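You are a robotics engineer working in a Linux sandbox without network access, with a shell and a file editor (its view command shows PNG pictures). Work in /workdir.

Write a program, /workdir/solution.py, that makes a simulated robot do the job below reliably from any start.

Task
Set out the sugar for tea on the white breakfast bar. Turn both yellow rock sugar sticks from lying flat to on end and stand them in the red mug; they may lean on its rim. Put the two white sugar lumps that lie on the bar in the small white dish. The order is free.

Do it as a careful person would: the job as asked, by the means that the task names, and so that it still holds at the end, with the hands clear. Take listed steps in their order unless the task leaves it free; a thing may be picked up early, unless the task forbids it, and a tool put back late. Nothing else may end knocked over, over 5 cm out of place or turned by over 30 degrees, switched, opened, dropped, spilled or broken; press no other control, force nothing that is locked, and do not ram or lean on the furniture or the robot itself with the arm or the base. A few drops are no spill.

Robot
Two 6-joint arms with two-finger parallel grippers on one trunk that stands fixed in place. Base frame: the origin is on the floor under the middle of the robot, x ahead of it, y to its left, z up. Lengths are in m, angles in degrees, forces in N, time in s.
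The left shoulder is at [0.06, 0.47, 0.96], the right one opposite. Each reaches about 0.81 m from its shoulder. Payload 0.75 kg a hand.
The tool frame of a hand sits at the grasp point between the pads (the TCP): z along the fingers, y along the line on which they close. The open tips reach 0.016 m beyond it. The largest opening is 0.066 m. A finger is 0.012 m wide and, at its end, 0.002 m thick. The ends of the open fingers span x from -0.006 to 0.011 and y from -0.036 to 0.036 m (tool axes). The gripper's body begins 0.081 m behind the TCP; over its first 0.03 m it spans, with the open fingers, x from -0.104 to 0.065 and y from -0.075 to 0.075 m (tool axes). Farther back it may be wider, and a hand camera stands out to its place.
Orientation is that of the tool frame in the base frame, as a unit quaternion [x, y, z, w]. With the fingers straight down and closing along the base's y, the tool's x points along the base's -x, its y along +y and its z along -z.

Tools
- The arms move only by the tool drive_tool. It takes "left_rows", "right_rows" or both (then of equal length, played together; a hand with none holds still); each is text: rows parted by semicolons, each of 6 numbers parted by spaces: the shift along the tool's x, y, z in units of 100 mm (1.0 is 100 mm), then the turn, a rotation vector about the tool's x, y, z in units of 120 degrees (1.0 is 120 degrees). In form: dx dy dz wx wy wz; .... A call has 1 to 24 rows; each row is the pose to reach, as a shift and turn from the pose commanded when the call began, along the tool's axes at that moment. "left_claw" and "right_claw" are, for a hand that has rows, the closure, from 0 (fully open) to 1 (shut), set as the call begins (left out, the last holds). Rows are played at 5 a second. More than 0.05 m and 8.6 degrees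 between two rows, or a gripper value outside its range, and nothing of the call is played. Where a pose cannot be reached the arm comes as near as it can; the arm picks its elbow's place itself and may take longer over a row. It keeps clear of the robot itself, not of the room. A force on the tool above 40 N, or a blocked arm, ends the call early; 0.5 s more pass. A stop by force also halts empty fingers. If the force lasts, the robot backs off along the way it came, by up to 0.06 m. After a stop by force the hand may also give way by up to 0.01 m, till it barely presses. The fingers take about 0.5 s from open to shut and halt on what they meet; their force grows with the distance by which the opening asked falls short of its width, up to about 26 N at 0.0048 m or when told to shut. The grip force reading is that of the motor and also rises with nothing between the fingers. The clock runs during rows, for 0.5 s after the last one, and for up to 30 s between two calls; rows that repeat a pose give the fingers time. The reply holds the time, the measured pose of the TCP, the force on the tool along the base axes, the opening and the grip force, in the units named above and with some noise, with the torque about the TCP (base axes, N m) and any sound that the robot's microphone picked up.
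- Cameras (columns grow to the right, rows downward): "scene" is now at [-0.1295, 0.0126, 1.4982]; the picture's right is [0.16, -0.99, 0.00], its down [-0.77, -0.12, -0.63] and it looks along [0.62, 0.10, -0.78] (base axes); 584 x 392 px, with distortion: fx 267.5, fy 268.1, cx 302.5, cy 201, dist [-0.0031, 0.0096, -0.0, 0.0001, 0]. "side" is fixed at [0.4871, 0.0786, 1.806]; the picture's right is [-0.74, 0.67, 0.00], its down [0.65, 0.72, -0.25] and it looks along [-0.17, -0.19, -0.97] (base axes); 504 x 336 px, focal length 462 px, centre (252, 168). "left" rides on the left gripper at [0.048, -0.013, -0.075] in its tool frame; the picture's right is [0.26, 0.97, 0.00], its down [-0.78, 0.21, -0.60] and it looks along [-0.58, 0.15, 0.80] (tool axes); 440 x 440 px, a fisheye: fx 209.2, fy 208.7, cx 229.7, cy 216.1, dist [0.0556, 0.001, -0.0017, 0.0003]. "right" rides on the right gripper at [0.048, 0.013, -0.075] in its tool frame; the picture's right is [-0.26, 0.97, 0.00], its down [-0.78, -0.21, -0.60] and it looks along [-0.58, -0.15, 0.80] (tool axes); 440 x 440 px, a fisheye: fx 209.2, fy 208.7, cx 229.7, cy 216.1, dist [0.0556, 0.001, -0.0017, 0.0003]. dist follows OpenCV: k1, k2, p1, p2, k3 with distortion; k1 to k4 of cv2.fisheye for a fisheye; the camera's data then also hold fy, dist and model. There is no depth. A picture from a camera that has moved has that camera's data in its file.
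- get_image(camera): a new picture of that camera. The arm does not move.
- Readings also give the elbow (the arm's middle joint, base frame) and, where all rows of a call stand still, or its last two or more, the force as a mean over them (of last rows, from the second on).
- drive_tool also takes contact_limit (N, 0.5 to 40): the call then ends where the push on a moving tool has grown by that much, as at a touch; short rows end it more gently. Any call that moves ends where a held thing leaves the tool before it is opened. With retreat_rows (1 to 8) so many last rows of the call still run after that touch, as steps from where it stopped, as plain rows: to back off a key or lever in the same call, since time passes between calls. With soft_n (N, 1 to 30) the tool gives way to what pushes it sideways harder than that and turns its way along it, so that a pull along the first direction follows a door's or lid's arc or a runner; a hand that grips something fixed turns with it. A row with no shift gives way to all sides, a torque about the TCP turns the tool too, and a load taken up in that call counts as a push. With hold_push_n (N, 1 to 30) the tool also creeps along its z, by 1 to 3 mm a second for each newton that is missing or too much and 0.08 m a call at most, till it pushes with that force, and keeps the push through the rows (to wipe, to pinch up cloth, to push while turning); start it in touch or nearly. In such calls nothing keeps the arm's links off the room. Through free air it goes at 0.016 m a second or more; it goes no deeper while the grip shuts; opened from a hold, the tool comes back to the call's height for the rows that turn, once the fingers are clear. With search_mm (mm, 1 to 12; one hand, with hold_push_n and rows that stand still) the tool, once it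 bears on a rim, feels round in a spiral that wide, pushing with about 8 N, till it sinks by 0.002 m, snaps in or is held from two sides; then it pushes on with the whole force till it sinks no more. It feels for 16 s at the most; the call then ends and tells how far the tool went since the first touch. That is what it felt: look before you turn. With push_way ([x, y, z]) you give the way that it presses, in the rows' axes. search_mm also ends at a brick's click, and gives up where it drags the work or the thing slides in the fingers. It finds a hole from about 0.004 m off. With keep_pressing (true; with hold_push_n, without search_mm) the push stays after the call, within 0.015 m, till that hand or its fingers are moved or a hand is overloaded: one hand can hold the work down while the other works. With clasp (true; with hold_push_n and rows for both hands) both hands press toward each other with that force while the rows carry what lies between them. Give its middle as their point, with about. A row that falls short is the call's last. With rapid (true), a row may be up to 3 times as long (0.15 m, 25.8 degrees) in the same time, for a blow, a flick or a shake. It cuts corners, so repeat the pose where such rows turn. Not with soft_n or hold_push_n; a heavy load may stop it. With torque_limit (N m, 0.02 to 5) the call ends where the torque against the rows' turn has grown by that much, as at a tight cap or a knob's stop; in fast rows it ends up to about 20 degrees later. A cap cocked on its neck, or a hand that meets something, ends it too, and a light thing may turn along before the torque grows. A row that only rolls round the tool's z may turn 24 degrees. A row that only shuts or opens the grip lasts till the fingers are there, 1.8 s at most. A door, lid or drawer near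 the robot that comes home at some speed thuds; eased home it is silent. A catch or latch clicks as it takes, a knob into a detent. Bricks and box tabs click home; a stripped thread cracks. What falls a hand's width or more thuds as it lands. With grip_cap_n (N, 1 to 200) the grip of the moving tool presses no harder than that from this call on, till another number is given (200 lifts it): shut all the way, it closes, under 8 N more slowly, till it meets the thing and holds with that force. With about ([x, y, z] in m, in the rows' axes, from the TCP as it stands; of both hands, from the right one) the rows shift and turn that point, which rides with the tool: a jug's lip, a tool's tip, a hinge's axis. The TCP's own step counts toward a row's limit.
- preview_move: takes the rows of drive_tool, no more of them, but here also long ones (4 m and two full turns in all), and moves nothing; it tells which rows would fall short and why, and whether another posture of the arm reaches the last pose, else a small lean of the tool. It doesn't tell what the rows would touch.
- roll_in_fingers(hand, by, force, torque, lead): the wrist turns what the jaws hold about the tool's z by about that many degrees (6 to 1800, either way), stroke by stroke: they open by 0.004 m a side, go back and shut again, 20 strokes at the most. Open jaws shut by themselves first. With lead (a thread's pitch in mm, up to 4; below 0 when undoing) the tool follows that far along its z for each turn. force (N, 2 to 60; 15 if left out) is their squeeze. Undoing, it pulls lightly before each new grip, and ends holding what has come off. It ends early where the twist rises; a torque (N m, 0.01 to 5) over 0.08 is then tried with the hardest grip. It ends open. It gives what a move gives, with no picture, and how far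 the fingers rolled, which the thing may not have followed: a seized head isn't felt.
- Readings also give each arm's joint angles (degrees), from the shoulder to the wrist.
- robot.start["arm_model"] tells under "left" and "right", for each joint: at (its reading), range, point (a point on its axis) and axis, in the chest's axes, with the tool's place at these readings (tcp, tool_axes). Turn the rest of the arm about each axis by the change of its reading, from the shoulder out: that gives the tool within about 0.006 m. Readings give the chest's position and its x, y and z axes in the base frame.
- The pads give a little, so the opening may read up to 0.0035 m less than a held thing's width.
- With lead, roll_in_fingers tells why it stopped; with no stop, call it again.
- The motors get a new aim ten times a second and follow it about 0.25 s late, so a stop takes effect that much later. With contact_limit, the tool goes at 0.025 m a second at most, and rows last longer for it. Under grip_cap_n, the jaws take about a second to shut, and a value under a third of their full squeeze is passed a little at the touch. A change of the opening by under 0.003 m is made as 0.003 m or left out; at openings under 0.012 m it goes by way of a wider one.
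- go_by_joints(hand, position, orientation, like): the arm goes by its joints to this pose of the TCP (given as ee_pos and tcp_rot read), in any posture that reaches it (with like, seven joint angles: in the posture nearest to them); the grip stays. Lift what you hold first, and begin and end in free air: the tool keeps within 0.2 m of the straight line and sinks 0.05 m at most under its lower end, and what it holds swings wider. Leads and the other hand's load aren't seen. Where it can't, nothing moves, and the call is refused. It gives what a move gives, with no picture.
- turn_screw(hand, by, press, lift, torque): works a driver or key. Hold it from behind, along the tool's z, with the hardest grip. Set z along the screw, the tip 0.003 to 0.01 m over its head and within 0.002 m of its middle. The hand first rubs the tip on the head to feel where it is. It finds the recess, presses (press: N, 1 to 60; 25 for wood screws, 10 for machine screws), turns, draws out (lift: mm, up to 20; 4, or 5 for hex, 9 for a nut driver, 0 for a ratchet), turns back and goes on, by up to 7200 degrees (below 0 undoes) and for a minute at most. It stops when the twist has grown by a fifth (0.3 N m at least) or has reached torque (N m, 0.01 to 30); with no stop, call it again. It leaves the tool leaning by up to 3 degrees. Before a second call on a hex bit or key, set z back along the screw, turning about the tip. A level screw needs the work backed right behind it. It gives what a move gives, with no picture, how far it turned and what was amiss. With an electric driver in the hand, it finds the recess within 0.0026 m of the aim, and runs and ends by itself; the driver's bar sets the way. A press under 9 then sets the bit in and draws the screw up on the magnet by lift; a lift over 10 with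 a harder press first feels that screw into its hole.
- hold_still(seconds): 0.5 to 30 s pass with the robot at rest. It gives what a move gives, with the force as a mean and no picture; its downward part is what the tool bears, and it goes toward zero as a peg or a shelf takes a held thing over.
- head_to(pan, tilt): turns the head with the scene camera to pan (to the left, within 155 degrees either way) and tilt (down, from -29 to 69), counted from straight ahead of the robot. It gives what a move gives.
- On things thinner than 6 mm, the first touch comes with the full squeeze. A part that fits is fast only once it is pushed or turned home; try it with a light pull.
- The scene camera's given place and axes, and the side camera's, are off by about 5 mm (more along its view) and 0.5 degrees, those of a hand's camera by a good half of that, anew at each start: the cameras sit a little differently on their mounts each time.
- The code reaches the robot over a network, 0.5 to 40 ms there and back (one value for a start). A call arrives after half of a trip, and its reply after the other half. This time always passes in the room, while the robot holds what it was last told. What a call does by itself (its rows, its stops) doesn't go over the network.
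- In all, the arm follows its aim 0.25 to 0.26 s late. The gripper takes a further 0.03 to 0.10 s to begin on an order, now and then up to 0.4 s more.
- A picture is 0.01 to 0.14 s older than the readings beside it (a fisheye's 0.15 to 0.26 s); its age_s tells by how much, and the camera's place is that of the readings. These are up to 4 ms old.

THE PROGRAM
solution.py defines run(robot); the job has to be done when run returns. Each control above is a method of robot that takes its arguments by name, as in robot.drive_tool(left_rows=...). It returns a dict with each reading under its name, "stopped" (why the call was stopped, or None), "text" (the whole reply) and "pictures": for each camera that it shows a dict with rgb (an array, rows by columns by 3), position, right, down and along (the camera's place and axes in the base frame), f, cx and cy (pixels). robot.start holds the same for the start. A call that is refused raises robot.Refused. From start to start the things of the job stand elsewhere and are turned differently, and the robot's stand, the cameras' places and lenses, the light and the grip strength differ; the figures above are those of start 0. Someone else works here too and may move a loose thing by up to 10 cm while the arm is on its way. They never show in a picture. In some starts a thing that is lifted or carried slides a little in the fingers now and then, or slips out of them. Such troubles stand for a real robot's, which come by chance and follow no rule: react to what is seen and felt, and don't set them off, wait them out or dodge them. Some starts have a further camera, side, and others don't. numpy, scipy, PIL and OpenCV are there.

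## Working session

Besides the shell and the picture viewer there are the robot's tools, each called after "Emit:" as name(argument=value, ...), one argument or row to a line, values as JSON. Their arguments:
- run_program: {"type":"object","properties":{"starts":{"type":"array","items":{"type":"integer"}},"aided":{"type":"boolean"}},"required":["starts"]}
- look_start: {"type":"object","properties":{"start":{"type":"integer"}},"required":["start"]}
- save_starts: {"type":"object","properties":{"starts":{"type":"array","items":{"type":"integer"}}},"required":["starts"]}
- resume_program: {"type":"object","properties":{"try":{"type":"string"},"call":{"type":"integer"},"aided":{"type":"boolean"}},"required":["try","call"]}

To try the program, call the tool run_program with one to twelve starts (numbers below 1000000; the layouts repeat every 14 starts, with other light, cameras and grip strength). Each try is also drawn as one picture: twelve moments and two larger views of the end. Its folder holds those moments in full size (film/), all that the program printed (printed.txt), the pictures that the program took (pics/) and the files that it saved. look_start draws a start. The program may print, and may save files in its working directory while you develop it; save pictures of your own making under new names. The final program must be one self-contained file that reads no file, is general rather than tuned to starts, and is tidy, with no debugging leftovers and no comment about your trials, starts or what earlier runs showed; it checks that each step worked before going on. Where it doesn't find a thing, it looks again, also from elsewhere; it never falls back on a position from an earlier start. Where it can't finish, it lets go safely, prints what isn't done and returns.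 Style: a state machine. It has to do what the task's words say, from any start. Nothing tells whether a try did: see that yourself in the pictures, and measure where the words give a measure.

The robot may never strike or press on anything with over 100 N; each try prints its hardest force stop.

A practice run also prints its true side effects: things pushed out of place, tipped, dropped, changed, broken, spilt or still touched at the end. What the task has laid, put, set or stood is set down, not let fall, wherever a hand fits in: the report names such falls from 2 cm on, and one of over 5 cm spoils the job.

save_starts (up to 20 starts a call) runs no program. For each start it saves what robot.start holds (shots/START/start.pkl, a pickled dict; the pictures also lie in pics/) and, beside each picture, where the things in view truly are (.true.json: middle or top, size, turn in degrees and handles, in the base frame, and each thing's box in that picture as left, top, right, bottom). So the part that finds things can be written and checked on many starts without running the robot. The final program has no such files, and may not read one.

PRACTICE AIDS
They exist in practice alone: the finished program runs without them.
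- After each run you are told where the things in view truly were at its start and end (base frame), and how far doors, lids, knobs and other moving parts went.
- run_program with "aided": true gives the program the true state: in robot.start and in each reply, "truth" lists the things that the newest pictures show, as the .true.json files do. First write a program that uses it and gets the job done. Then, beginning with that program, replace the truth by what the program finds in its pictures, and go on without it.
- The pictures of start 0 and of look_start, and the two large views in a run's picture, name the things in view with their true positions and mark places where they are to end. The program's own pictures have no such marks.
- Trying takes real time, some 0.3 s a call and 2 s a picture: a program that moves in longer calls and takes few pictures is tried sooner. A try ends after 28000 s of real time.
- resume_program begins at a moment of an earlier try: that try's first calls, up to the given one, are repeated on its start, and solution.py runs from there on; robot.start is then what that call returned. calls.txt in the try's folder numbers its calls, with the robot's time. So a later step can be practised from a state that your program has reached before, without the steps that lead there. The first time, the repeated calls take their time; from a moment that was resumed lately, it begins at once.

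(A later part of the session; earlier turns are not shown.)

```bash
cd /workdir && cat src/b_vision.py
```

```text
# ---------------------------------------------------------------- pictures

RED = 0.2  # the redness from which on a pixel may be the mug's


def sample(image, uv, how=cv2.INTER_LINEAR):
    """Values of an image at pixel positions of any shape; zero outside."""
    uv = np.asarray(uv, np.float32)
    flat = uv.reshape(-1, uv.shape[-2] if uv.ndim > 2 else 1, 2)
    values = cv2.remap(image, flat[..., 0], flat[..., 1], how)
    return values.reshape(uv.shape[:-1] + image.shape[2:])


def disc(size):
    return cv2.getStructuringElement(cv2.MORPH_ELLIPSE, (size, size))


def redness(rgb):
    return np.maximum(rgb[..., 0] - 2 * rgb[..., 1] + rgb[..., 1:].min(-1), 0) / (rgb[..., 0] + 0.1)


def yellowness(rgb):
    return (rgb[..., :2].min(-1) - rgb[..., 2]) / (rgb[..., 0] + 0.1)


def woodiness(rgb):
    return (rgb[..., 0] - rgb[..., 2]) / (rgb[..., 0] + 0.1) - 0.5 * np.log(rgb.mean(-1))


class View:
    """A picture, with colours relative to the white of the bar, and its camera."""

    def __init__(self, picture, hand=None, posture=None, tool=None, opening=None):
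        self.raw, self.hand, self.posture, self.opening = picture["rgb"], hand, posture, opening
        self.pos = np.array(picture["position"], float)
        u, _, vt = np.linalg.svd(np.array([picture[k] for k in ("right", "down", "along")], float).T)
        self.axes = u @ vt
        self.mount = ((self.pos - tool[0]) @ tool[1], tool[1].T @ self.axes) if tool else (self.pos, self.axes)
        self.held = np.zeros(self.raw.shape[:2], bool)
        self.focal = np.array([picture["f"], picture.get("fy", picture["f"])])
        self.centre = np.array([picture["cx"], picture["cy"]])
        self.fisheye = picture.get("model") == "fisheye"
        self.dist = np.array(picture.get("dist", np.zeros(5)), float)
        pixels = self.raw.reshape(-1, 3)
        paleness = pixels.min(1)
        white = np.median(pixels[paleness >= np.percentile(paleness, 92)], 0)
        self.rgb = (np.maximum(self.raw, 1) / white).astype(np.float32)
        robot = (cv2.blur(self.rgb, (3, 3)).max(2) < 0.27).astype(np.uint8)
        self.clear = 1 - cv2.dilate(robot, disc(5)).astype(np.float32)
        soft = cv2.GaussianBlur(self.rgb, (0, 0), 1.0)
        rough = cv2.morphologyEx(soft.mean(2), cv2.MORPH_GRADIENT, disc(3))
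        self.plain = ((np.ptp(soft, axis=2) < 0.11) & (soft.mean(2) > 0.7) & (rough < 0.05)).astype(np.float32)

    def pixels(self, local):
        x, y, z = np.moveaxis(local, -1, 0)
        k = self.dist
        if self.fisheye:
            r = np.maximum(np.hypot(x, y), 1e-9)
            angle = np.arctan2(r, z)
            gain = angle * np.polyval(np.r_[k[3::-1], 1], angle * angle) / r
            x, y = x * gain, y * gain
        else:
            x, y = x / np.maximum(z, 1e-3), y / np.maximum(z, 1e-3)
            rr = np.minimum(x * x + y * y, 4)
            gain = np.polyval([k[4], k[1], k[0], 1], rr)
            x, y = (x * gain + 2 * k[2] * x * y + k[3] * (rr + 2 * x * x),
                    y * gain + 2 * k[3] * x * y + k[2] * (rr + 2 * y * y))
        return np.stack([x, y], -1) * self.focal + self.centre

    def project(self, points):
        return self.pixels((np.asarray(points) - self.pos) @ self.axes)

    def local_rays(self, uv):
        guess = wanted = (uv - self.centre) / self.focal
        for _ in range(7):
            r = np.maximum(norm(guess), 1e-9)[..., None]
            if self.fisheye:
                ray = np.concatenate([guess / r * np.sin(r), np.cos(r)], -1)
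            else:
                ray = at_height(guess, 1.0)
            guess = guess + wanted - (self.pixels(ray) - self.centre) / self.focal
        return ray

    def on_plane(self, local_rays, z):
        rays = local_rays @ self.axes.T
        return self.pos + rays * (z - self.pos[2]) / rays[..., 2:]

    def grain(self, point):
        """Size of a pixel on a level plane at this point (m)."""
        uv = self.project(point + 0.001 * np.array([[0, 0, 0], [1, 0, 0], [0, 1, 0]]))
        return 0.001 / np.sqrt(abs(np.linalg.det(uv[1:] - uv[0])) + 1e-9)

    def slant(self, point):
        """Tangent of the angle between the vertical and the line of sight."""
        return norm(point[:2] - self.pos[:2]) / max(self.pos[2] - point[2], 1e-3)

    def resolves(self, point):
        """Whether a thing at this point is in the picture, near and steep enough to measure."""
        uv = self.project(point)
        inside = (uv > 0).all() and (uv < self.raw.shape[1::-1]).all() and (point - self.pos) @ self.axes[:, 2] > 0
        return inside and self.slant(point) < 1.7 and self.grain(point) < (0.0065 if self.hand is None else 0.0025)

    def silhouette(self, points, grow=0):
        """Mask of the convex body with these corners, grown by some pixels."""
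        mask = np.zeros(self.clear.shape, np.uint8)
        uv = np.clip(self.project(points), -4000, 4000)
        cv2.fillConvexPoly(mask, cv2.convexHull(np.round(uv * 8).astype(np.int32)), 1, shift=3)
        return (cv2.dilate(mask, disc(2 * grow + 1)) if grow else mask) > 0


class Top:
    """A square of a level plane, redrawn from a picture as if seen from straight above."""

    def __init__(self, view, centre, half, step, z, hidden=None):
        self.view, self.step, self.z = view, step, z
        count = int(round(half / step))
        self.origin = np.array(centre[:2], float) - count * step
        ticks = np.arange(2 * count + 1) * step
        self.xy = self.origin + np.stack(np.meshgrid(ticks, ticks), -1)
        self.uv = view.project(at_height(self.xy, z))
        self.ok = sample(view.clear if hidden is None else view.clear * ~hidden, self.uv) > 0.99
        self.rgb = np.maximum(sample(view.rgb, self.uv, cv2.INTER_CUBIC), 0.004)
        self.grey, self.plain = np.log(self.rgb.mean(2)), sample(view.plain, self.uv)
        self.red, self.grain = (redness(self.rgb) > RED) & self.ok, view.grain(at_height(centre, z))

    def at(self, image, xy):
        return sample(image.astype(np.float32), (xy - self.origin) / self.step)

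    def rays(self, xy):
        return (at_height(xy, self.z) - self.view.pos) @ self.view.axes

    def around(self, image, inner, outer):
        """For each place, the mean of the image in a ring about it."""
        ticks = np.arange(-round(outer / self.step), round(outer / self.step) + 1) * self.step
        radius = np.hypot(*np.meshgrid(ticks, ticks))
        ring = ((radius >= inner) & (radius < outer)).astype(np.float32)
        return cv2.filter2D(image.astype(np.float32), -1, ring / ring.sum())

    def smooth(self, image, sigma):
        return cv2.GaussianBlur(image.astype(np.float32), (0, 0), sigma / self.step)

    def contrast(self, image, inner, outer, soft):
        """For each place, how much brighter its inner offsets are than its outer ones (-1 to 1)."""
        pad, size = int(np.abs([inner, outer]).max() / self.step) + 2, len(image)
        padded = np.pad(np.where(self.ok, image / soft, np.nan), pad, constant_values=np.nan)

        def shifted(offset):
            i, j = np.round(offset / self.step).astype(int) + pad
            return padded[j:j + size, i:i + size]

        total, seen = np.zeros(image.shape, np.float32), np.zeros(image.shape, np.float32)
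        for a, b in zip(inner, outer):
            step = np.tanh(shifted(a) - shifted(b))
            valid = step == step
            total += np.where(valid, step, 0)
            seen += valid
        return total / np.maximum(seen, 0.6 * len(inner))

    def peaks(self, score, floor, gap, most):
        """The best places of a score map, at least `gap` apart, as (score, row, column)."""
        score, found = score.astype(np.float32), []
        while len(found) < most and score.max() > floor:
            j, i = np.unravel_index(score.argmax(), score.shape)
            found.append((float(score[j, i]), j, i))
            cv2.circle(score, (int(i), int(j)), int(gap / self.step), -9, -1)
        return found

    def edges(self, image, points, normals, reach, floor):
        """Where the image falls most steeply along each normal, and whether that edge is real."""
        pitch = self.step / 2
        ticks = np.arange(-reach, reach + 1e-9, pitch)
        xy = points[:, None] + normals[:, None] * ticks[:, None]
        values, ok = self.at(image, xy), self.at(self.ok, xy) > 0.99
        w = int(np.clip(round(0.7 * self.grain / pitch), 1, len(ticks) // 4))
        fall = np.where(ok[:, :-2 * w] & ok[:, 2 * w:], values[:, :-2 * w] - values[:, 2 * w:], 0)
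        k = np.clip(fall.argmax(1), 1, fall.shape[1] - 2)
        a, b, c = (fall[np.arange(len(k)), k + d] for d in (-1, 0, 1))
        offset = ticks[k + w] + pitch * np.clip((a - c) / np.minimum(2 * (a - 2 * b + c), -1e-9), -1, 1)
        return points + normals * offset[:, None], (b > floor) & (b >= a) & (b >= c) & (a > 0) & (c > 0)


@dataclass
class Sighting:
    """One thing found in one picture. Rays are in the camera's own axes."""
    kind: str
    score: float
    xy: np.ndarray
    grain: float
    centre: np.ndarray
    outline: np.ndarray
    yaw: float = 0.0
    end: np.ndarray = None
    sure: bool = True


def fit_ring(top, image, centre, radius, floor):
    """Middle, radius and edge points of a nearly round outline."""
    angles = np.arange(48) * np.pi / 24
    x = np.r_[centre, radius, 0, 0]

    def radii(x, angle):
        return x[2] + x[3] * np.cos(2 * angle) + x[4] * np.sin(2 * angle)

    def misfit(x, points):
        off = points - x[:2]
        return np.r_[(norm(off) - radii(x, bearing(off))) / (0.6 * top.grain),
                     x[3:] / 0.001, (x[2] - radius) / 0.003]

    for reach in (0.005, 0.003):
        guess = x[:2] + unit(angles) * radii(x, angles)[:, None]
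        points, real = top.edges(image, guess, unit(angles), reach + top.grain, floor)
        points = points[real]
        if len(points) < 12:
            return None
        x = least_squares(misfit, x, loss="cauchy", x_scale=0.001, args=(points,)).x
    return x[:2], x[2], points[np.abs(misfit(x, points)[:-3]) < 2]


RINGS = {  # height, radius, radii compared in the search, contrast scale, least edge
    "mug": (LINING_HEIGHT, LINING_RADIUS, (0.027, 0.034), 0.2, 0.08),
    "dish": (DISH_HEIGHT, DISH_RIM, (0.0445, 0.05), 0.03, 0.008),
}


def find_ring(kind, view, centre, half, bar_z, hidden=None, scales=(1.0,)):
    """The mug's or the dish's rim: a pale disc in a red ring, or one brighter than its surround."""
    height, radius, (inner, outer), soft, floor = RINGS[kind]

    def paleness(top):
        return -redness(top.rgb) if kind == "mug" else top.grey

    top = Top(view, centre, half + 0.055, 0.0015, bar_z + height, hidden)
    if kind == "mug":
        image, fitting = top.smooth(paleness(top), 0.001), top.around(top.red, 0, 0.022) < 0.2
    else:
        image = top.smooth(cv2.dilate(paleness(top), disc(3)), 0.0007)  # widens the rim's thin bright line
        colour, shade = np.ptp(top.rgb, axis=2) * top.ok, top.grey * top.ok
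        fitting = ((top.around(top.red, 0, 0.05) < 0.08) & (top.around(colour, 0, 0.04) < 0.16)
                   & (top.around(top.plain, 0.055, 0.075) > 0.15) & (top.around(shade, 0.03, 0.045) > -0.4))
    ways = unit(np.arange(36) * np.pi / 18)
    scores = np.array([top.contrast(image, ways * inner * s, ways * outer * s, soft) for s in scales])
    for score, j, i in top.peaks(scores.max(0) * fitting, 0.3 if kind == "mug" else 0.5, 0.03, 2):
        near = Top(view, top.xy[j, i], 0.07, 0.0007, top.z, hidden)
        fit = fit_ring(near, near.smooth(paleness(near), 0.4 * near.grain), top.xy[j, i],
                       radius * scales[scores[:, j, i].argmax()], floor)
        if fit and len(fit[2]) >= 14:
            sure = score > (0.36 if kind == "mug" else 0.62) and len(fit[2]) >= 20
            return [Sighting(kind, score, fit[0], near.grain, near.rays(fit[0]), near.rays(fit[2]), sure=sure)]
    return []


def rectangle(yaw, half_x, half_y, along):
    """Points on the four sides of a rectangle and their outward normals."""
    normals = np.repeat(np.array([[1.0, 0], [0, 1], [-1, 0], [0, -1]]), len(along), 0)
    points = (normals + np.tile(along, 4)[:, None] * normals[:, ::-1] * [-1, 1]) * [half_x, half_y]
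    turn = rot(2, yaw)[:2, :2].T
    return points @ turn, normals @ turn


def fit_lump(view, centre, yaw, z, score, hidden):
    top = Top(view, centre, 0.025, 0.0004, z, hidden)
    image, along = top.smooth(top.grey, 0.5 * top.grain), np.linspace(-0.7, 0.7, 7)
    x = np.r_[centre, yaw, LUMP_SIDE / 2, LUMP_SIDE / 2]

    def misfit(x, found, real):
        points, normals = rectangle(*x[2:], along)
        off = ((found - points - x[:2]) * normals).sum(1)[real]
        return np.r_[off / (0.5 * top.grain), (x[3:] - LUMP_SIDE / 2) / 0.001]

    for reach in (0.003, 0.002):
        points, normals = rectangle(*x[2:], along)
        edge = top.edges(image, points + x[:2], normals, reach + top.grain, 0.008)
        x = least_squares(misfit, x, loss="cauchy", x_scale=[0.001, 0.001, 0.1, 0.001, 0.001], args=edge).x
    corners = x[:2] + rectangle(*x[2:], np.ones(1))[0]
    fitting = (np.abs(misfit(x, *edge)[:-2]) < 2).sum()
    return Sighting("lump", score, x[:2], top.grain, top.rays(x[:2]), top.rays(corners), x[2],
                    sure=score > 0.6 and fitting >= (17 if score > 0.9 else 20))


def squares(top, soft):
    """How much each place is like a lump's top face, brighter than its sides and shadow; and the yaw."""
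    image, gap = top.smooth(top.grey, 0.0008), np.clip(0.9 * top.grain, 0.0025, 0.0035)
    yaws, scores = np.arange(6) * np.pi / 12, []
    for yaw in yaws:
        points, normals = rectangle(yaw, LUMP_SIDE / 2, LUMP_SIDE / 2, np.array([-0.55, 0, 0.55]))
        sides = np.array([top.contrast(image, p - n * gap, p + n * gap, soft)
                          for p, n in zip(points.reshape(4, 3, 2), normals.reshape(4, 3, 2))])
        scores.append((sides.mean(0) + sides.min(0)) / 2)
    white = (top.smooth(np.ptp(top.rgb, axis=2), 0.003) < 0.12) & (top.smooth(top.grey, 0.003) > -0.22)
    return np.max(scores, 0) * white, yaws[np.argmax(scores, 0)]


def find_lumps(view, centre, half, bar_z, hidden=None):
    """Lumps that lie free on the bar."""
    top = Top(view, centre, half + 0.015, 0.00125, bar_z + LUMP_HEIGHT, hidden)
    scores, yaws = squares(top, 0.05)
    free = ((cv2.erode(top.ok.astype(np.uint8), disc(17)) > 0) & (top.around(top.plain, 0.017, 0.036) > 0.25)
            & (top.around(top.red, 0, 0.025) < 0.04))
    return [fit_lump(view, top.xy[j, i], yaws[j, i], top.z, score, hidden)
            for score, j, i in top.peaks(scores * free, 0.5, 0.014, 4)]


def find_dished(view, foot):
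    """Lumps in the dish at `foot`: the middle of each, from that foot."""
    top = Top(view, foot, DISH_RIM, 0.00125, foot[2] + DISH_FLOOR + LUMP_HEIGHT)
    top.ok[:] = True  # shadows in the dish can be as dark as the robot
    scores = squares(top, 0.3)[0] * (norm(top.xy - foot[:2]) < DISH_RIM - 0.012)
    return [at_height(top.xy[j, i] - foot[:2], DISH_FLOOR + LUMP_HEIGHT / 2)
            for _, j, i in top.peaks(scores, 0.6, 0.014, 2)]


def ridge(top, wood, points, across):
    """How much more like wood the points are than what lies to either side (-1 to 1)."""
    gap = across * max(0.004, 1.5 * top.grain)
    sides = np.maximum(top.at(wood, points + gap), top.at(wood, points - gap))
    return np.tanh((top.at(wood, points) - sides) / 0.07) * (top.at(top.ok, points) > 0.99)


def fit_stick(view, centre, axis, z, whole, hidden):
    """Find the handle of the sugar at `centre`; yaw points from the sugar to the handle."""
    top = Top(view, centre, HANDLE_END + 0.02, 0.0006, z, hidden)
    wood = top.smooth(woodiness(top.rgb), 0.0007)
    stations = np.arange(0.042, HANDLE_END - 0.004, 0.003)
    yaw, shift = grid(axis + np.r_[-10:10.1:0.7, 170:190.1:0.7] * DEG, np.arange(-3, 3.1) * 0.001)
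    across = unit(yaw + np.pi / 2)[:, None]
    lines = centre + unit(yaw)[:, None] * stations[:, None] + across * shift[:, None, None]
    marks = ridge(top, wood, lines, across)
    scores = marks.mean(1) - 20 * np.abs(shift)
    best = scores.argmax()
    rival = scores[np.cos(yaw - yaw[best]) < 0].max()
    points, sideways = lines[best][marks[best] > 0.3], across[best, 0]
    ticks = np.linspace(-1, 1, 17) * max(0.004, 1.5 * top.grain)
    if len(points):
        weight = top.at(wood, points[:, None] + sideways * ticks[:, None])
        weight = np.maximum(weight - weight[:, [0, -1]].max(1, keepdims=True), 1e-6)
        points = points + sideways * (weight @ ticks / weight.sum(1))[:, None]
    beyond = lines[best][-1] + unit(yaw[best]) * np.arange(-0.012, 0.02, 0.0005)[:, None]
    profile = ridge(top, wood, beyond, sideways)
    half_level = np.median(profile[:12]) / 2
    cut = np.cumsum(profile - half_level).argmax()
    crisp = (half_level > 0.25 and 8 < cut < len(profile) - 10 and profile[cut + 6:].max() < half_level
             and top.at(top.ok, beyond).min() > 0.99)
    return Sighting("stick", scores[best], centre, top.grain, top.rays(centre),
                    top.rays(points), yaw[best], top.rays(beyond[cut]) if crisp else None,
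                    sure=whole and scores[best] - max(rival, 0) > 0.12)


def sugar_mask(rgb):
    return (yellowness(rgb) > 0.23) & (rgb[..., 0] > 0.35) & (rgb[..., 0] > rgb[..., 1])


def split_sugar(points):
    """The points of one yellow patch, parted in two where it holds two sticks."""
    def bar_of(points):
        angle = np.arange(36) * 5 * DEG
        along, across = points @ unit(angle).T, points @ unit(angle + np.pi / 2).T
        options = []
        for k, side, end in itertools.product(range(36), (1, -1), (1, -1)):
            strip = side * across[:, k] > (side * across[:, k]).max() - SUGAR_SIDE - 0.002
            options.append(strip & (end * along[:, k] > (end * along[strip, k]).max() - SUGAR_LENGTH - 0.004))
        return max(options, key=np.sum)

    first = bar_of(points)
    rest = points[~first]
    return [points[first], rest[bar_of(rest)]] if len(rest) > 0.55 * first.sum() else [points]


def find_sticks(view, centre, half, bar_z, hidden=None):
    """Sticks that lie flat: a yellow bar with a thin handle in line with it."""
    top = Top(view, centre, half + 0.04, 0.001, bar_z + SUGAR_SIDE / 2, hidden)
    mask = (sugar_mask(top.smooth(top.rgb, 0.001)) & top.ok).astype(np.uint8)
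    mask = cv2.morphologyEx(cv2.morphologyEx(mask, cv2.MORPH_CLOSE, disc(11)), cv2.MORPH_OPEN, disc(9))
    _, labels, stats, _ = cv2.connectedComponentsWithStats(mask)
    found = []
    for label in 1 + np.flatnonzero((stats[1:, 4] > 500) & (stats[1:, 4] < 4500)):
        patch = labels == label
        rim, around = (cv2.dilate(patch.astype(np.uint8), disc(d)).astype(bool) & ~patch for d in (5, 25))
        pale = (np.ptp(top.rgb[around], axis=1) < 0.2) & (top.grey[around] > -0.55)
        if pale.mean() < 0.35:
            continue
        for points in split_sugar(top.xy[patch]) if stats[label, 4] > 1700 else [top.xy[patch]]:
            spread, ways = np.linalg.eigh(np.cov(points.T))
            width, length = np.sqrt(12 * spread)
            if 0.05 < length < 0.085 and width < 0.034:
                whole = top.ok[rim].mean() > 0.9
                found.append(fit_stick(view, points.mean(0), bearing(ways[:, 1]), top.z, whole, hidden))
    return found


def sugar_cover(view, bodies, others):
    """For each convex body, its yellow less its other pixels, as a share of the first body's pixels.

    Where one of the `others` lies, yellow tells nothing.
    """
    votes = np.clip((yellowness(view.rgb) - 0.15) / 0.06, -1, 1)
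    enclosed = cv2.morphologyEx(votes, cv2.MORPH_CLOSE, disc(3 if view.hand is None else 41))
    votes = np.where(view.raw[..., 0] > 245, enclosed, votes) * view.clear  # a glint counts as what encloses it
    for other in others:
        votes[view.silhouette(other, 2) & (votes > 0)] = 0
    return np.array([votes[view.silhouette(body)].sum() for body in bodies]) / max(view.silhouette(bodies[0]).sum(), 9)


def standing_poses():
    """Sugar end (from the mug's foot) and axis for the ways in which a stick can stand in the mug."""
    ticks = np.arange(-8, 9) * 0.003
    x, y, way, lean = grid(ticks, ticks, np.arange(24) * 15 * DEG, np.arange(0, 36, 3.5) * DEG)
    end = at_height(np.stack([x, y], -1), MUG_FLOOR)
    axis = at_height(unit(way) * np.sin(lean)[:, None], np.cos(lean))
    at_rim = end + axis * (MUG_HEIGHT - MUG_FLOOR) / axis[:, 2:]
    fits = (np.hypot(x, y) < MUG_INNER - 0.008) & (norm(at_rim[:, :2]) < MUG_INNER) & ((lean > 0) | (way == 0))
    return end[fits], axis[fits]


def find_standing(view, foot):
    """Sticks on end in the mug at `foot`: sugar end, neck and handle end of each, from that foot."""
    ends, axes = standing_poses()
    yellow = cv2.GaussianBlur(yellowness(view.rgb), (0, 0), 0.8) * view.clear
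    sugar = np.clip((yellow - 0.12) / 0.15, 0, 1)

    def along(*stations):
        return foot + ends[:, None] + axes[:, None] * np.r_[stations][:, None]

    crown = along(SUGAR_LENGTH) + at_height(unit(np.arange(6) * np.pi / 3) * 0.006, 0.0)
    at_rim = view.on_plane((crown - view.pos) @ view.axes, foot[2] + MUG_HEIGHT)
    shows, crown = norm((at_rim - foot)[..., :2]) < MUG_INNER - 0.001, view.project(crown)
    line = along(np.linspace(0.075, STICK_LENGTH - 0.003, 12), STICK_LENGTH + np.array([0.005, 0.01]))
    aside = np.cross(axes, line[:, 0] - view.pos)[:, None]
    length = np.minimum(norm(aside) / norm(line[:, :1] - view.pos) / 0.3, 1)  # seen end on, a handle proves little
    line, left, right = (view.project(line + gap * aside / norm(aside)[..., None]) for gap in (0, -0.004, 0.004))
    wood = length * np.tanh((sample(yellow, line) - (sample(yellow, left) + sample(yellow, right)) / 2) / 0.05)
    found, free, unknown = [], ~view.held, np.float32(0.6)
    while len(found) < 2:
        capped = np.where(shows, sample(np.where(free, sugar, unknown), crown), unknown).mean(1).clip(max=0.8)
        marks = wood * sample(free.astype(np.float32), line)
        handle, beyond = marks[:, :-2].mean(1), marks[:, -2:].clip(min=0).mean(1)
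        best = (handle + 0.7 * capped - 0.3 * beyond - 0.3 * norm(axes[:, :2])).argmax()
        if handle[best] < 0.55 or capped[best] < 0.35:
            break
        found.append(ends[best] + np.outer([0, SUGAR_LENGTH, STICK_LENGTH], axes[best]))
        free = free & ~np.any([view.silhouette(part, 2) for part in stick_body(foot + found[-1])], 0)
    return found


def best_span(values):
    """The run of values with the largest sum."""
    sums = np.r_[0, np.cumsum(values)]
    end = (sums - np.minimum.accumulate(sums)).argmax()
    return slice(sums[:end + 1].argmin(), end)


def find_bar(view, centre, half, bar_z):
    """Corners of the rectangle that holds most plain white and least else, or None."""
    step, options = 0.004, []
    ticks = np.arange(-half, half + step / 2, step)
    for turn in rot(2, np.arange(-30, 30) * DEG)[:, :2, :2]:
        xy = centre + np.stack(np.meshgrid(ticks, ticks, indexing="ij"), -1) @ turn.T
        votes = 2 * sample(view.plain, view.project(at_height(xy, bar_z)))[:-1, :-1] - 1
        rows = np.abs(ticks[:-1]) < 0.2
        for _ in range(2):
            columns = best_span(votes[rows].sum(0))
            rows = best_span(votes[:, columns].sum(1))
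        corners = xy[[rows.start, rows.stop, rows.stop, rows.start], [columns.start] * 2 + [columns.stop] * 2]
        options.append((votes[rows, columns].sum() * step ** 2, corners))
    area, corners = max(options, key=lambda option: option[0])
    return corners if area > 0.04 else None


def fingertip_edges(opening):
    """Points along the three edges that outline each fingertip for the hand's own camera."""
    y = opening / 2 + 0.0006
    corners = np.array([[0.0124, y + 0.0112, -0.004], [TIP_X[1], y - 0.0003, TIP_Z],
                        [-0.0017, y, TIP_Z], [-0.0052, y, -0.004]])
    t = np.linspace(0.15, 0.85, 7)[:, None]
    edges = corners[:-1, None] * (1 - t) + corners[1:, None] * t
    return np.array([edges, edges * [1, -1, 1]])


def locate_camera(view, mount_pos, mount_axes, opening):
    """The hand camera's true place on the gripper, from where the fingertips show; or None."""
    edges = fingertip_edges(opening)

    def seen_from(pos):
        return view.pixels((edges - pos[..., None, None, None, :]) @ mount_axes)

    uv = seen_from(mount_pos)
    normals = (uv[:, :, -1:] - uv[:, :, :1])[..., ::-1] * [1, -1]
    outward = np.sign((normals * (uv - uv.mean((1, 2), keepdims=True))).sum(-1))
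    normals = normals * (outward / norm(normals))[..., None]
    grey = view.rgb.mean(2)
    options = mount_pos + box_corners(*[np.arange(-10, 10.1, 1.25) * 0.001] * 3)
    uv, light = seen_from(options).reshape(len(options), -1, 2), np.log(grey + 0.1)
    gap = 2.5 * normals.reshape(-1, 2)
    pos = options[np.tanh(sample(light, uv + gap) - sample(light, uv - gap)).sum(1).argmax()]
    ticks = np.arange(-4, 4.01, 0.25)

    def misfit(pos, found, real):
        return np.r_[((found - seen_from(pos)) * normals).sum(-1)[real] / 0.35, (pos - mount_pos) / 0.005]

    for _ in range(2):
        uv = seen_from(pos)
        profile = sample(grey, uv[..., None, :] + normals[..., None, :] * ticks[:, None])
        rise = profile[..., 6:] - profile[..., :-6]
        weight = np.maximum(rise - rise.max(-1, keepdims=True) / 2, 1e-9)
        edge = uv + normals * (weight @ ticks[3:-3] / weight.sum(-1))[..., None], rise.max(-1) > 0.25
        pos = least_squares(misfit, pos, loss="cauchy", x_scale=0.001, args=edge).x
    return pos if (np.abs(misfit(pos, *edge)[:-3]) < 3).sum() >= 35 else None
```

Emit:
run_program(
  starts=[505,519,533,506,520,513,527,514,516,504,507,510],
  aided=true,
)

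```text
start 505: the program ran to its end; ended at 375 s after 194 calls; force stops 0; side effects: none; picture: runs/024_start505/film.png
truly, at the start (base frame, m): rock sugar stick middle [0.497, -0.132, 0.903], turned -88.0 degrees; mug top [0.675, -0.133, 0.901], turned -105.0 degrees; rock sugar stick middle [0.504, -0.022, 0.903], turned 94.0 degrees; sugar lump middle [0.453, 0.141, 0.902], turned 79.0 degrees; ground walnut dish middle [0.697, 0.087, 0.911], turned -6.0 degrees; sugar lump middle [0.475, 0.06, 0.902], turned 172.0 degrees
truly, at the end (base frame, m): rock sugar stick middle [0.688, -0.139, 0.97], turned 133.0 degrees; mug top [0.675, -0.133, 0.901], turned -105.0 degrees; rock sugar stick middle [0.659, -0.127, 0.97], turned 118.0 degrees; sugar lump middle [0.696, 0.089, 0.906], turned 60.0 degrees; ground walnut dish middle [0.697, 0.088, 0.911], turned -7.0 degrees; sugar lump middle [0.713, 0.08, 0.906], turned 150.0 degrees
Done: both sticks stand in the mug and both lumps lie in the

start 519: the program ran to its end; ended at 535 s after 251 calls; force stops 0; side effects: none; picture: runs/024_start519/film.png
truly, at the start (base frame, m): rock sugar stick middle [0.497, -0.132, 0.903], turned -88.0 degrees; mug top [0.675, -0.133, 0.901], turned -105.0 degrees; rock sugar stick middle [0.504, -0.022, 0.903], turned 94.0 degrees; sugar lump middle [0.453, 0.141, 0.902], turned 79.0 degrees; ground walnut dish middle [0.697, 0.087, 0.911], turned -6.0 degrees; sugar lump middle [0.475, 0.06, 0.902], turned 172.0 degrees; mug middle [0.67, -0.151, 0.938], turned -105.0 degrees
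truly, at the end (base frame, m): rock sugar stick middle [0.688, -0.124, 0.97], turned 121.0 degrees; mug top [0.675, -0.133, 0.901], turned -105.0 degrees; rock sugar stick middle [0.663, -0.145, 0.97], turned 87.0 degrees; sugar lump middle [0.712, 0.075, 0.906], turned 57.0 degrees; ground walnut dish middle [0.697, 0.087, 0.911], turned -6.0 degrees; sugar lump middle [0.696, 0.083, 0.906], turned 147.0 degrees
grasp: stopped in row 6 (right hand): the held thing left th
grasp: stopped in row 6 (right hand): the held thing left th
Done: both sticks stand in the mug and both lumps lie in the

start 533: the program ran to its end; ended at 586 s after 243 calls; force stops 0; side effects: none; picture: runs/024_start533/film.png
truly, at the start (base frame, m): rock sugar stick middle [0.497, -0.132, 0.903], turned -88.0 degrees; mug top [0.675, -0.133, 0.901], turned -105.0 degrees; rock sugar stick middle [0.504, -0.022, 0.903], turned 94.0 degrees; sugar lump middle [0.453, 0.141, 0.902], turned 79.0 degrees; ground walnut dish middle [0.697, 0.087, 0.911], turned -6.0 degrees; sugar lump middle [0.475, 0.06, 0.902], turned 172.0 degrees; mug middle [0.67, -0.151, 0.938], turned -105.0 degrees
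truly, at the end (base frame, m): rock sugar stick middle [0.47, -0.053, 0.903], turned -90.0 degrees; mug top [0.675, -0.133, 0.901], turned -105.0 degrees; rock sugar stick middle [0.504, -0.022, 0.903], turned 94.0 degrees; sugar lump middle [0.713, 0.077, 0.906], turned 59.0 degrees; ground walnut dish middle [0.697, 0.087, 0.911], turned -6.0 degrees; sugar lump middle [0.697, 0.086, 0.906], turned 149.0 degrees
inspect: the stick is not where it was
inspect: the stick is not where it was
inspect: the stick is not where it was
Not done: a lump was not seen in the dish.
Not done: a stick was not seen in the mug.
Not done: a stick was not seen in the mug.

start 506: the program ran to its end; ended at 427 s after 214 calls; force stops 0; side effects: none; picture: runs/024_start506/film.png
truly, at the start (base frame, m): rock sugar stick middle [0.484, -0.156, 0.903], turned 171.0 degrees; mug top [0.622, -0.146, 0.901], turned -101.0 degrees; rock sugar stick middle [0.38, -0.104, 0.903], turned -106.0 degrees; sugar lump middle [0.528, -0.14, 0.902], turned -124.0 degrees; ground walnut dish middle [0.583, 0.048, 0.911], turned -134.0 degrees; sugar lump middle [0.39, 0.115, 0.902], turned 122.0 degrees; mug middle [0.619, -0.164, 0.938], turned -101.0 degrees
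truly, at the end (base frame, m): rock sugar stick middle [0.611, -0.165, 0.97], turned 86.0 degrees; mug top [0.621, -0.148, 0.901], turned -101.0 degrees; rock sugar stick middle [0.625, -0.136, 0.97], turned 119.0 degrees; sugar lump middle [0.594, 0.062, 0.906], turned -33.0 degrees; ground walnut dish middle [0.583, 0.048, 0.911], turned -134.0 degrees; sugar lump middle [0.597, 0.038, 0.906], turned 147.0 degrees
Done: both sticks stand in the mug and both lumps lie in the

start 520: the program ran to its end; ended at 471 s after 245 calls; force stops 0; side effects: none; picture: runs/024_start520/film.png
truly, at the start (base frame, m): rock sugar stick middle [0.484, -0.156, 0.903], turned 171.0 degrees; mug top [0.622, -0.146, 0.901], turned -101.0 degrees; rock sugar stick middle [0.38, -0.104, 0.903], turned -106.0 degrees; sugar lump middle [0.528, -0.14, 0.902], turned -124.0 degrees; ground walnut dish middle [0.583, 0.048, 0.911], turned -134.0 degrees; sugar lump middle [0.39, 0.115, 0.902], turned 122.0 degrees; mug middle [0.619, -0.164, 0.938], turned -101.0 degrees
truly, at the end (base frame, m): rock sugar stick middle [0.6, -0.148, 0.97], turned 103.0 degrees; mug top [0.62, -0.145, 0.901], turned -98.0 degrees; rock sugar stick middle [0.635, -0.147, 0.97], turned 152.0 degrees; sugar lump middle [0.598, 0.058, 0.907], turned -42.0 degrees; ground walnut dish middle [0.583, 0.048, 0.911], turned -134.0 degrees; sugar lump middle [0.596, 0.037, 0.906], turned 143.0 degrees
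grasp: stopped in row 5 (right hand): the held thing left th
Done: both sticks stand in the mug and both lumps lie in the

start 513: the program ran to its end; ended at 277 s after 159 calls; force stops 0; side effects: none; picture: runs/024_start513/film.png
truly, at the start (base frame, m): rock sugar stick middle [0.512, -0.275, 0.903], turned -95.0 degrees; mug top [0.709, -0.117, 0.901], turned 59.0 degrees; rock sugar stick middle [0.458, -0.18, 0.903], turned 85.0 degrees; sugar lump middle [0.38, 0.028, 0.902], turned 40.0 degrees; ground walnut dish middle [0.55, 0.101, 0.911], turned -110.0 degrees; sugar lump middle [0.463, 0.185, 0.902], turned -142.0 degrees
truly, at the end (base frame, m): rock sugar stick middle [0.721, -0.113, 0.97], turned 116.0 degrees; mug top [0.709, -0.117, 0.901], turned 59.0 degrees; rock sugar stick middle [0.694, -0.124, 0.97], turned 149.0 degrees; sugar lump middle [0.566, 0.09, 0.906], turned 52.0 degrees; ground walnut dish middle [0.55, 0.101, 0.911], turned -110.0 degrees; sugar lump middle [0.548, 0.102, 0.906], turned -128.0 degrees
Done: both sticks stand in the mug and both lumps lie in the

start 527: the program ran to its end; ended at 284 s after 167 calls; force stops 0; side effects: none; picture: runs/024_start527/film.png
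truly, at the start (base frame, m): rock sugar stick middle [0.512, -0.275, 0.903], turned -95.0 degrees; mug top [0.709, -0.117, 0.901], turned 59.0 degrees; rock sugar stick middle [0.458, -0.18, 0.903], turned 85.0 degrees; sugar lump middle [0.38, 0.028, 0.902], turned 39.0 degrees; ground walnut dish middle [0.55, 0.101, 0.911], turned -110.0 degrees; sugar lump middle [0.463, 0.185, 0.902], turned -142.0 degrees
truly, at the end (base frame, m): rock sugar stick middle [0.707, -0.098, 0.97], turned 109.0 degrees; mug top [0.709, -0.117, 0.901], turned 59.0 degrees; rock sugar stick middle [0.717, -0.131, 0.97], turned 134.0 degrees; sugar lump middle [0.562, 0.091, 0.906], turned 55.0 degrees; ground walnut dish middle [0.55, 0.101, 0.911], turned -110.0 degrees; sugar lump middle [0.543, 0.106, 0.906], turned -128.0 degrees
Done: both sticks stand in the mug and both lumps lie in the

start 514: the program ran to its end; ended at 375 s after 192 calls; force stops 0; side effects: none; picture: runs/024_start514/film.png
truly, at the start (base frame, m): rock sugar stick middle [0.439, -0.16, 0.903], turned -90.0 degrees; mug top [0.517, -0.256, 0.901], turned 145.0 degrees; rock sugar stick middle [0.455, -0.107, 0.903], turned 69.0 degrees; sugar lump middle [0.511, -0.048, 0.902], turned 72.0 degrees; ground walnut dish middle [0.615, -0.063, 0.911], turned 89.0 degrees; sugar lump middle [0.477, 0.134, 0.902], turned 8.0 degrees; mug middle [0.502, -0.245, 0.938], turned 145.0 degrees
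truly, at the end (base frame, m): rock sugar stick middle [0.53, -0.245, 0.97], turned 85.0 degrees; mug top [0.517, -0.256, 0.901], turned 145.0 degrees; rock sugar stick middle [0.51, -0.266, 0.97], turned 165.0 degrees; sugar lump middle [0.629, -0.053, 0.906], turned 32.0 degrees; ground walnut dish middle [0.615, -0.063, 0.911], turned 89.0 degrees; sugar lump middle [0.609, -0.068, 0.906], turned 37.0 degrees; mug middle [0.502, -0.245, 0.938], turned 145.0 degrees
Done: both sticks stand in the mug and both lumps lie in the

start 516: the program ran to its end; ended at 302 s after 169 calls; force stops 0; side effects: none; picture: runs/024_start516/film.png
truly, at the start (base frame, m): rock sugar stick middle [0.444, -0.046, 0.903], turned -95.0 degrees; mug top [0.638, -0.012, 0.901], turned -60.0 degrees; rock sugar stick middle [0.41, 0.068, 0.903], turned -54.0 degrees; sugar lump middle [0.5, 0.15, 0.902], turned -64.0 degrees; ground walnut dish middle [0.587, 0.127, 0.911], turned -93.0 degrees; sugar lump middle [0.382, 0.175, 0.902], turned -106.0 degrees; mug middle [0.647, -0.028, 0.938], turned -60.0 degrees
truly, at the end (base frame, m): rock sugar stick middle [0.627, -0.003, 0.97], turned 111.0 degrees; mug top [0.638, -0.012, 0.901], turned -60.0 degrees; rock sugar stick middle [0.656, -0.017, 0.97], turned 35.0 degrees; sugar lump middle [0.585, 0.126, 0.906], turned -47.0 degrees; ground walnut dish middle [0.587, 0.127, 0.911], turned -93.0 degrees; sugar lump middle [0.603, 0.116, 0.906], turned -122.0 degrees
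Done: both sticks stand in the mug and both lumps lie in the

start 504: the program ran to its end; ended at 357 s after 195 calls; force stops 0; side effects: none; picture: runs/024_start504/film.png
truly, at the start (base frame, m): rock sugar stick middle [0.384, -0.16, 0.903], turned -90.0 degrees; mug top [0.488, -0.239, 0.901], turned -29.0 degrees; rock sugar stick middle [0.436, -0.116, 0.903], turned 89.0 degrees; sugar lump middle [0.405, -0.078, 0.902], turned 27.0 degrees; ground walnut dish middle [0.491, 0.091, 0.911], turned 144.0 degrees; sugar lump middle [0.395, 0.023, 0.902], turned 10.0 degrees; mug middle [0.504, -0.248, 0.938], turned -29.0 degrees
truly, at the end (base frame, m): rock sugar stick middle [0.503, -0.243, 0.97], turned 88.0 degrees; mug top [0.488, -0.239, 0.901], turned -29.0 degrees; rock sugar stick middle [0.472, -0.24, 0.97], turned 88.0 degrees; sugar lump middle [0.5, 0.082, 0.906], turned 45.0 degrees; ground walnut dish middle [0.491, 0.091, 0.911], turned 144.0 degrees; sugar lump middle [0.48, 0.099, 0.906], turned 43.0 degrees; mug middle [0.504, -0.248, 0.938], turned -29.0 degrees
Done: both sticks stand in the mug and both lumps lie in the

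start 507: the program ran to its end; ended at 337 s after 186 calls; force stops 0; side effects: none; picture: runs/024_start507/film.png
truly, at the start (base frame, m): rock sugar stick middle [0.483, -0.229, 0.903], turned 159.0 degrees; mug top [0.594, -0.219, 0.901], turned 78.0 degrees; rock sugar stick middle [0.39, -0.193, 0.903], turned 8.0 degrees; sugar lump middle [0.439, 0.073, 0.902], turned -174.0 degrees; ground walnut dish middle [0.573, 0.048, 0.911], turned 101.0 degrees; sugar lump middle [0.46, 0.005, 0.902], turned -82.0 degrees; mug middle [0.598, -0.201, 0.938], turned 78.0 degrees
truly, at the end (base frame, m): rock sugar stick middle [0.572, -0.218, 0.97], turned 89.0 degrees; mug top [0.593, -0.219, 0.901], turned 77.0 degrees; rock sugar stick middle [0.605, -0.222, 0.97], turned 82.0 degrees; sugar lump middle [0.56, 0.056, 0.907], turned -130.0 degrees; ground walnut dish middle [0.573, 0.048, 0.911], turned 101.0 degrees; sugar lump middle [0.584, 0.038, 0.906], turned -42.0 degrees
Done: both sticks stand in the mug and both lumps lie in the

start 510: the program ran to its end; ended at 281 s after 167 calls; force stops 0; side effects: none; picture: runs/024_start510/film.png
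truly, at the start (base frame, m): rock sugar stick middle [0.354, -0.272, 0.903], turned 65.0 degrees; mug top [0.523, -0.334, 0.901], turned 141.0 degrees; rock sugar stick middle [0.472, -0.102, 0.903], turned 64.0 degrees; sugar lump middle [0.378, -0.175, 0.902], turned 141.0 degrees; ground walnut dish middle [0.47, -0.004, 0.911], turned -90.0 degrees; sugar lump middle [0.387, -0.008, 0.902], turned -1.0 degrees; mug middle [0.508, -0.322, 0.938], turned 141.0 degrees
truly, at the end (base frame, m): rock sugar stick middle [0.541, -0.342, 0.97], turned 154.0 degrees; mug top [0.523, -0.334, 0.901], turned 141.0 degrees; rock sugar stick middle [0.513, -0.348, 0.97], turned 156.0 degrees; sugar lump middle [0.464, -0.012, 0.906], turned 138.0 degrees; ground walnut dish middle [0.47, -0.004, 0.911], turned -90.0 degrees; sugar lump middle [0.482, 0.007, 0.906], turned 54.0 degrees; mug middle [0.508, -0.322, 0.938], turned 141.0 degrees
Done: both sticks stand in the mug and both lumps lie in the
```

```bash
cd /workdir && cat runs/024_start533/trace.txt; cat dev/pics.py dev/at.py
```

```text
 5 surv h mdllss 1.7 [('mug', [684, -134]), ('dish', [700, 87]), ('lump', [455, 141]), ('lump', [478, 60]), ('stick', [541, -131]), ('stick', [472, -24])]
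 plan 2 ('left', 10.1, True) 5.2s
 plan 3 ('left', 10.1, True) 4.5s
 plan 4 ('right', 1.7, True) 1.1s
 plan 5 ('right', 9.2, False) 1.7s
[5 t=9] inspect right 4
 7 insp r m----- 3.2 
 11 insp r --llss 1.2 
 13 gras r ---l?- 0.4 
[13 t=43] inspect right 4
 15 insp r ---l?- 0.3 
 17 insp r --ll?? 0.3 
inspect: the stick is not where it was
[17 t=49] recover right 4
[21 t=57] search  4
 23 sear r m-llL? 0.3 
 26 sear r ----L? 0.0 
 28 sear r ----L- 0.0 
 30 sear r ----L- 0.0 
 33 sear l -d-lL- 5.1 
 37 sear r m---L- 0.8 
 41 sear l --llL- 0.6 
 44 sear r m---L- 0.2 
 48 sear l -d--L- 0.6 
[48 t=130] review left 4
[50 t=136] confirm right 
 52 conf r m---L- 0.2 
   holds []
 54 conf r m---L- 0.4 
   holds []
 57 conf r m---L- 0.7 
   holds []
[59 t=156] search  
 61 sear r ----L- 0.0 
 63 sear r --llL? 0.1 
 65 sear r m---L- 0.2 
 67 sear r mdllL- 1.2 
 70 sear r ----L- 0.0 
 72 sear r ----L- 0.0 
 74 sear r --llLs 0.4 
 76 sear r ----L- 0.0 
 79 sear l -dllL- 0.6 
 83 sear r m---L- 0.2 
 87 sear l -dllLs 0.8 
 91 sear r ----L- 0.0 
 94 sear l --l-L- 0.3 
 97 sear r ----L- 0.0 
 101 sear l -?--L- 0.0 
[101 t=259] review left 
[102 t=264] confirm right 
 104 conf r m---ss 0.1 [('stick', [508, -54])]
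   holds []
 106 conf r m----- 0.3 
   holds []
 109 conf r m----- 0.2 
   holds []
 plan 2 ('left', 9.8, True) 5.7s
 plan 3 ('left', 9.8, True) 5.6s
 plan 5 ('right', 11.4, False) 1.7s
 plan 4 ('right', 2.7, True) 1.1s
[111 t=284] inspect left 2
 113 insp l -d---- 0.7 
 115 insp l --ll-s 0.1 
 117 gras l --ll-- 0.2 
 121 down c9.8  tilt 20 left [-0.8  0.5 -0.5] lag [2 1 0] side 2
 126 gras l --Hl-- 0.0 
 129 carr l -dH--- 0.0 
 132 set_ l --H--- 0.0 
 135 down c9.5  tilt 60 left [ 0.3 -0.3  0.6] lag [0 3 1] side 1
[138 t=348] confirm left 2
 141 conf l -dH--- 0.4 
   holds [[15, -10]]
 plan 3 ('left', 9.7, True) 7.4s
 plan 5 ('right', 11.4, False) 1.5s
 plan 4 ('right', 2.6, True) 0.8s
[144 t=361] inspect left 3
 146 insp l --Hl-- 0.0 
 148 gras l --Hl-- 0.2 
 155 down c9.7  tilt 20 left [-0.9 -0.3 -0.7] lag [ 0  2 -2] side 1
 160 gras l --HH-- 0.0 
 164 carr l -dHH-- 0.1 
 167 set_ l --HH-- 0.0 
 169 down c9.3  tilt 55 left [-0.  -0.5  1. ] lag [3 1] side 1
[172 t=422] confirm left 3
 175 conf l -dHH-- 0.2 
   holds [[0, 0]]
 178 conf l -dHH-- 0.4 
   holds [[-1, 1]]
 180 conf l -dHH-- 0.2 
   holds [[-1, 1]]
[182 t=438] search  3
 184 sear l -dHL-- 0.2 
 187 sear l --HL?? 0.0 
 189 sear l --HL-s 0.1 
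 191 sear l --HL-- 0.0 
 194 sear r --HL-? 0.0 
 196 sear r --HL-- 0.0 
 199 sear l -dHL-- 0.3 
 202 sear l -dHL-- 0.2 
 206 sear r m-HL-- 0.1 
 209 sear r --HLs- 0.0 
 211 sear r --HL-- 0.0 
 213 sear r m-HL-- 0.2 
 215 sear r --HL-- 0.0 
[215 t=513] review right 3
[217 t=520] confirm left 
 219 conf l -?HL-- 0.0 
 221 conf l -dHL-- 0.1 
   holds [[0, 0]]
 223 conf l -?HL-- 0.0 
 plan 5 ('right', 11.0, False) 1.7s
 plan 4 ('right', 2.2, True) 0.7s
[227 t=541] inspect right 4
 230 insp r --HL-? 0.0 
 232 insp r --HL?? 0.0 
inspect: the stick is not where it was
[232 t=558] recover right 4
 plan 5 ('right', 8.7, False) 1.7s
[235 t=566] inspect right 5
 237 insp r --HLL? 0.0 
 240 insp r --HLL? 0.0 
inspect: the stick is not where it was
[240 t=580] recover right 5
Not done: a lump was not seen in the dish.
Not done: a stick was not seen in the mug.
Not done: a stick was not seen in the mug.
t 585.7
# usage: pics.py run n1 n2 ... : hand pictures by the trace's call number, with the planned fingertips and map drawn in
src=open('/workdir/dev/dataset.py').read().split("if __name__")[0]; exec(src)
from PIL import Image
want=list(map(int,sys.argv[2:])); ims=[]
for W,v,k,nxt,truth,way,arms in views_of(sys.argv[1]):
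    if k["n"]-(1 if v.hand and k["hold"] and k["n"] not in want else 0)*-1 not in want or not v.hand: continue
    W.x=nxt['x'].copy(); W.set_camera(v,W.x); im=v.raw.copy()
    if not v.hand: im=cv2.resize(im,(440,295)); im=np.vstack([im,np.zeros((145,440,3),np.uint8)])
    else:
        def dots(P,c):
            for p in v.project(P): cv2.circle(im,tuple(np.round(p*8).astype(int).tolist()),8,c,-1,cv2.LINE_AA,3)
        if not os.environ.get('RAW'):
          for t in W.placed(): dots(W.marks(t),(0,200,0))
          for t in W.placed(place='home'): dots(W.stick_points(t) if t.kind=='stick' else W.middle(t)[None],(0,0,255))
          if k['hold']: dots(carried(*k['pose'],carried(*(nxt['hold'] or k['hold'])[:2],SUGAR_BOX['lump' if k['piece']<4 else 'stick'])),(0,200,255))
    cv2.putText(im,'%d %s'%(k['n'],k['state']),(4,14),0,0.5,(0,255,0),1,cv2.LINE_AA); ims.append(im)
c=min(3,len(ims)); ims+=[ims[0]*0]*(-len(ims)%c)
Image.fromarray(np.vstack([np.hstack(ims[i:i+c]) for i in range(0,len(ims),c)])).save('/tmp/m.png')
# state(run, n): the world and planners as at the picture with that call number
src=open('/workdir/dev/dataset.py').read().split("if __name__")[0]; exec(src)
def state(d,n):
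    for W,v,k,nxt,truth,way,arms in views_of(d):
        if W.outline is None and v.hand is None: W.outline=find_bar(v,WORK_CENTRE,WORK_HALF+0.1,W.bar_z)
        if k['n']>=n: break
    W.x=nxt['x'].copy(); W.set_camera(v,W.x)
    T=[true_xy(e)[1] for e in truth if kind_of(e)=='mug']
    if T: W.handle_doubt=1.0*(np.abs(wrap(HANDLE_WAYS-T[0]))>15*DEG)
    hold=k['hold'] and Hold(W.things[k['piece']],*(nxt['hold'] or k['hold']))
    return W,{h:Planner(W,a) for h,a in arms.items()},hold,v,k,truth
def show(W,put):
    if not put: return 'none'
    p,a=put.hold.frame((put.pos,put.axes)); foot=W.foot(W.vessel(put.hold.piece)); end=put.pos+put.axes@put.hold.anchor-foot
    return 'cost %.1f spot %s entry %s tilt %.0f heading %.0f lean %.0f'%(put.cost,end[:2]*1000,(end+put.entry)[:2]*1000,np.arccos(-put.axes[2,2])/DEG,bearing(put.axes[:2,2])/DEG,np.arccos(min(abs(a[2,0]),1))/DEG)
```

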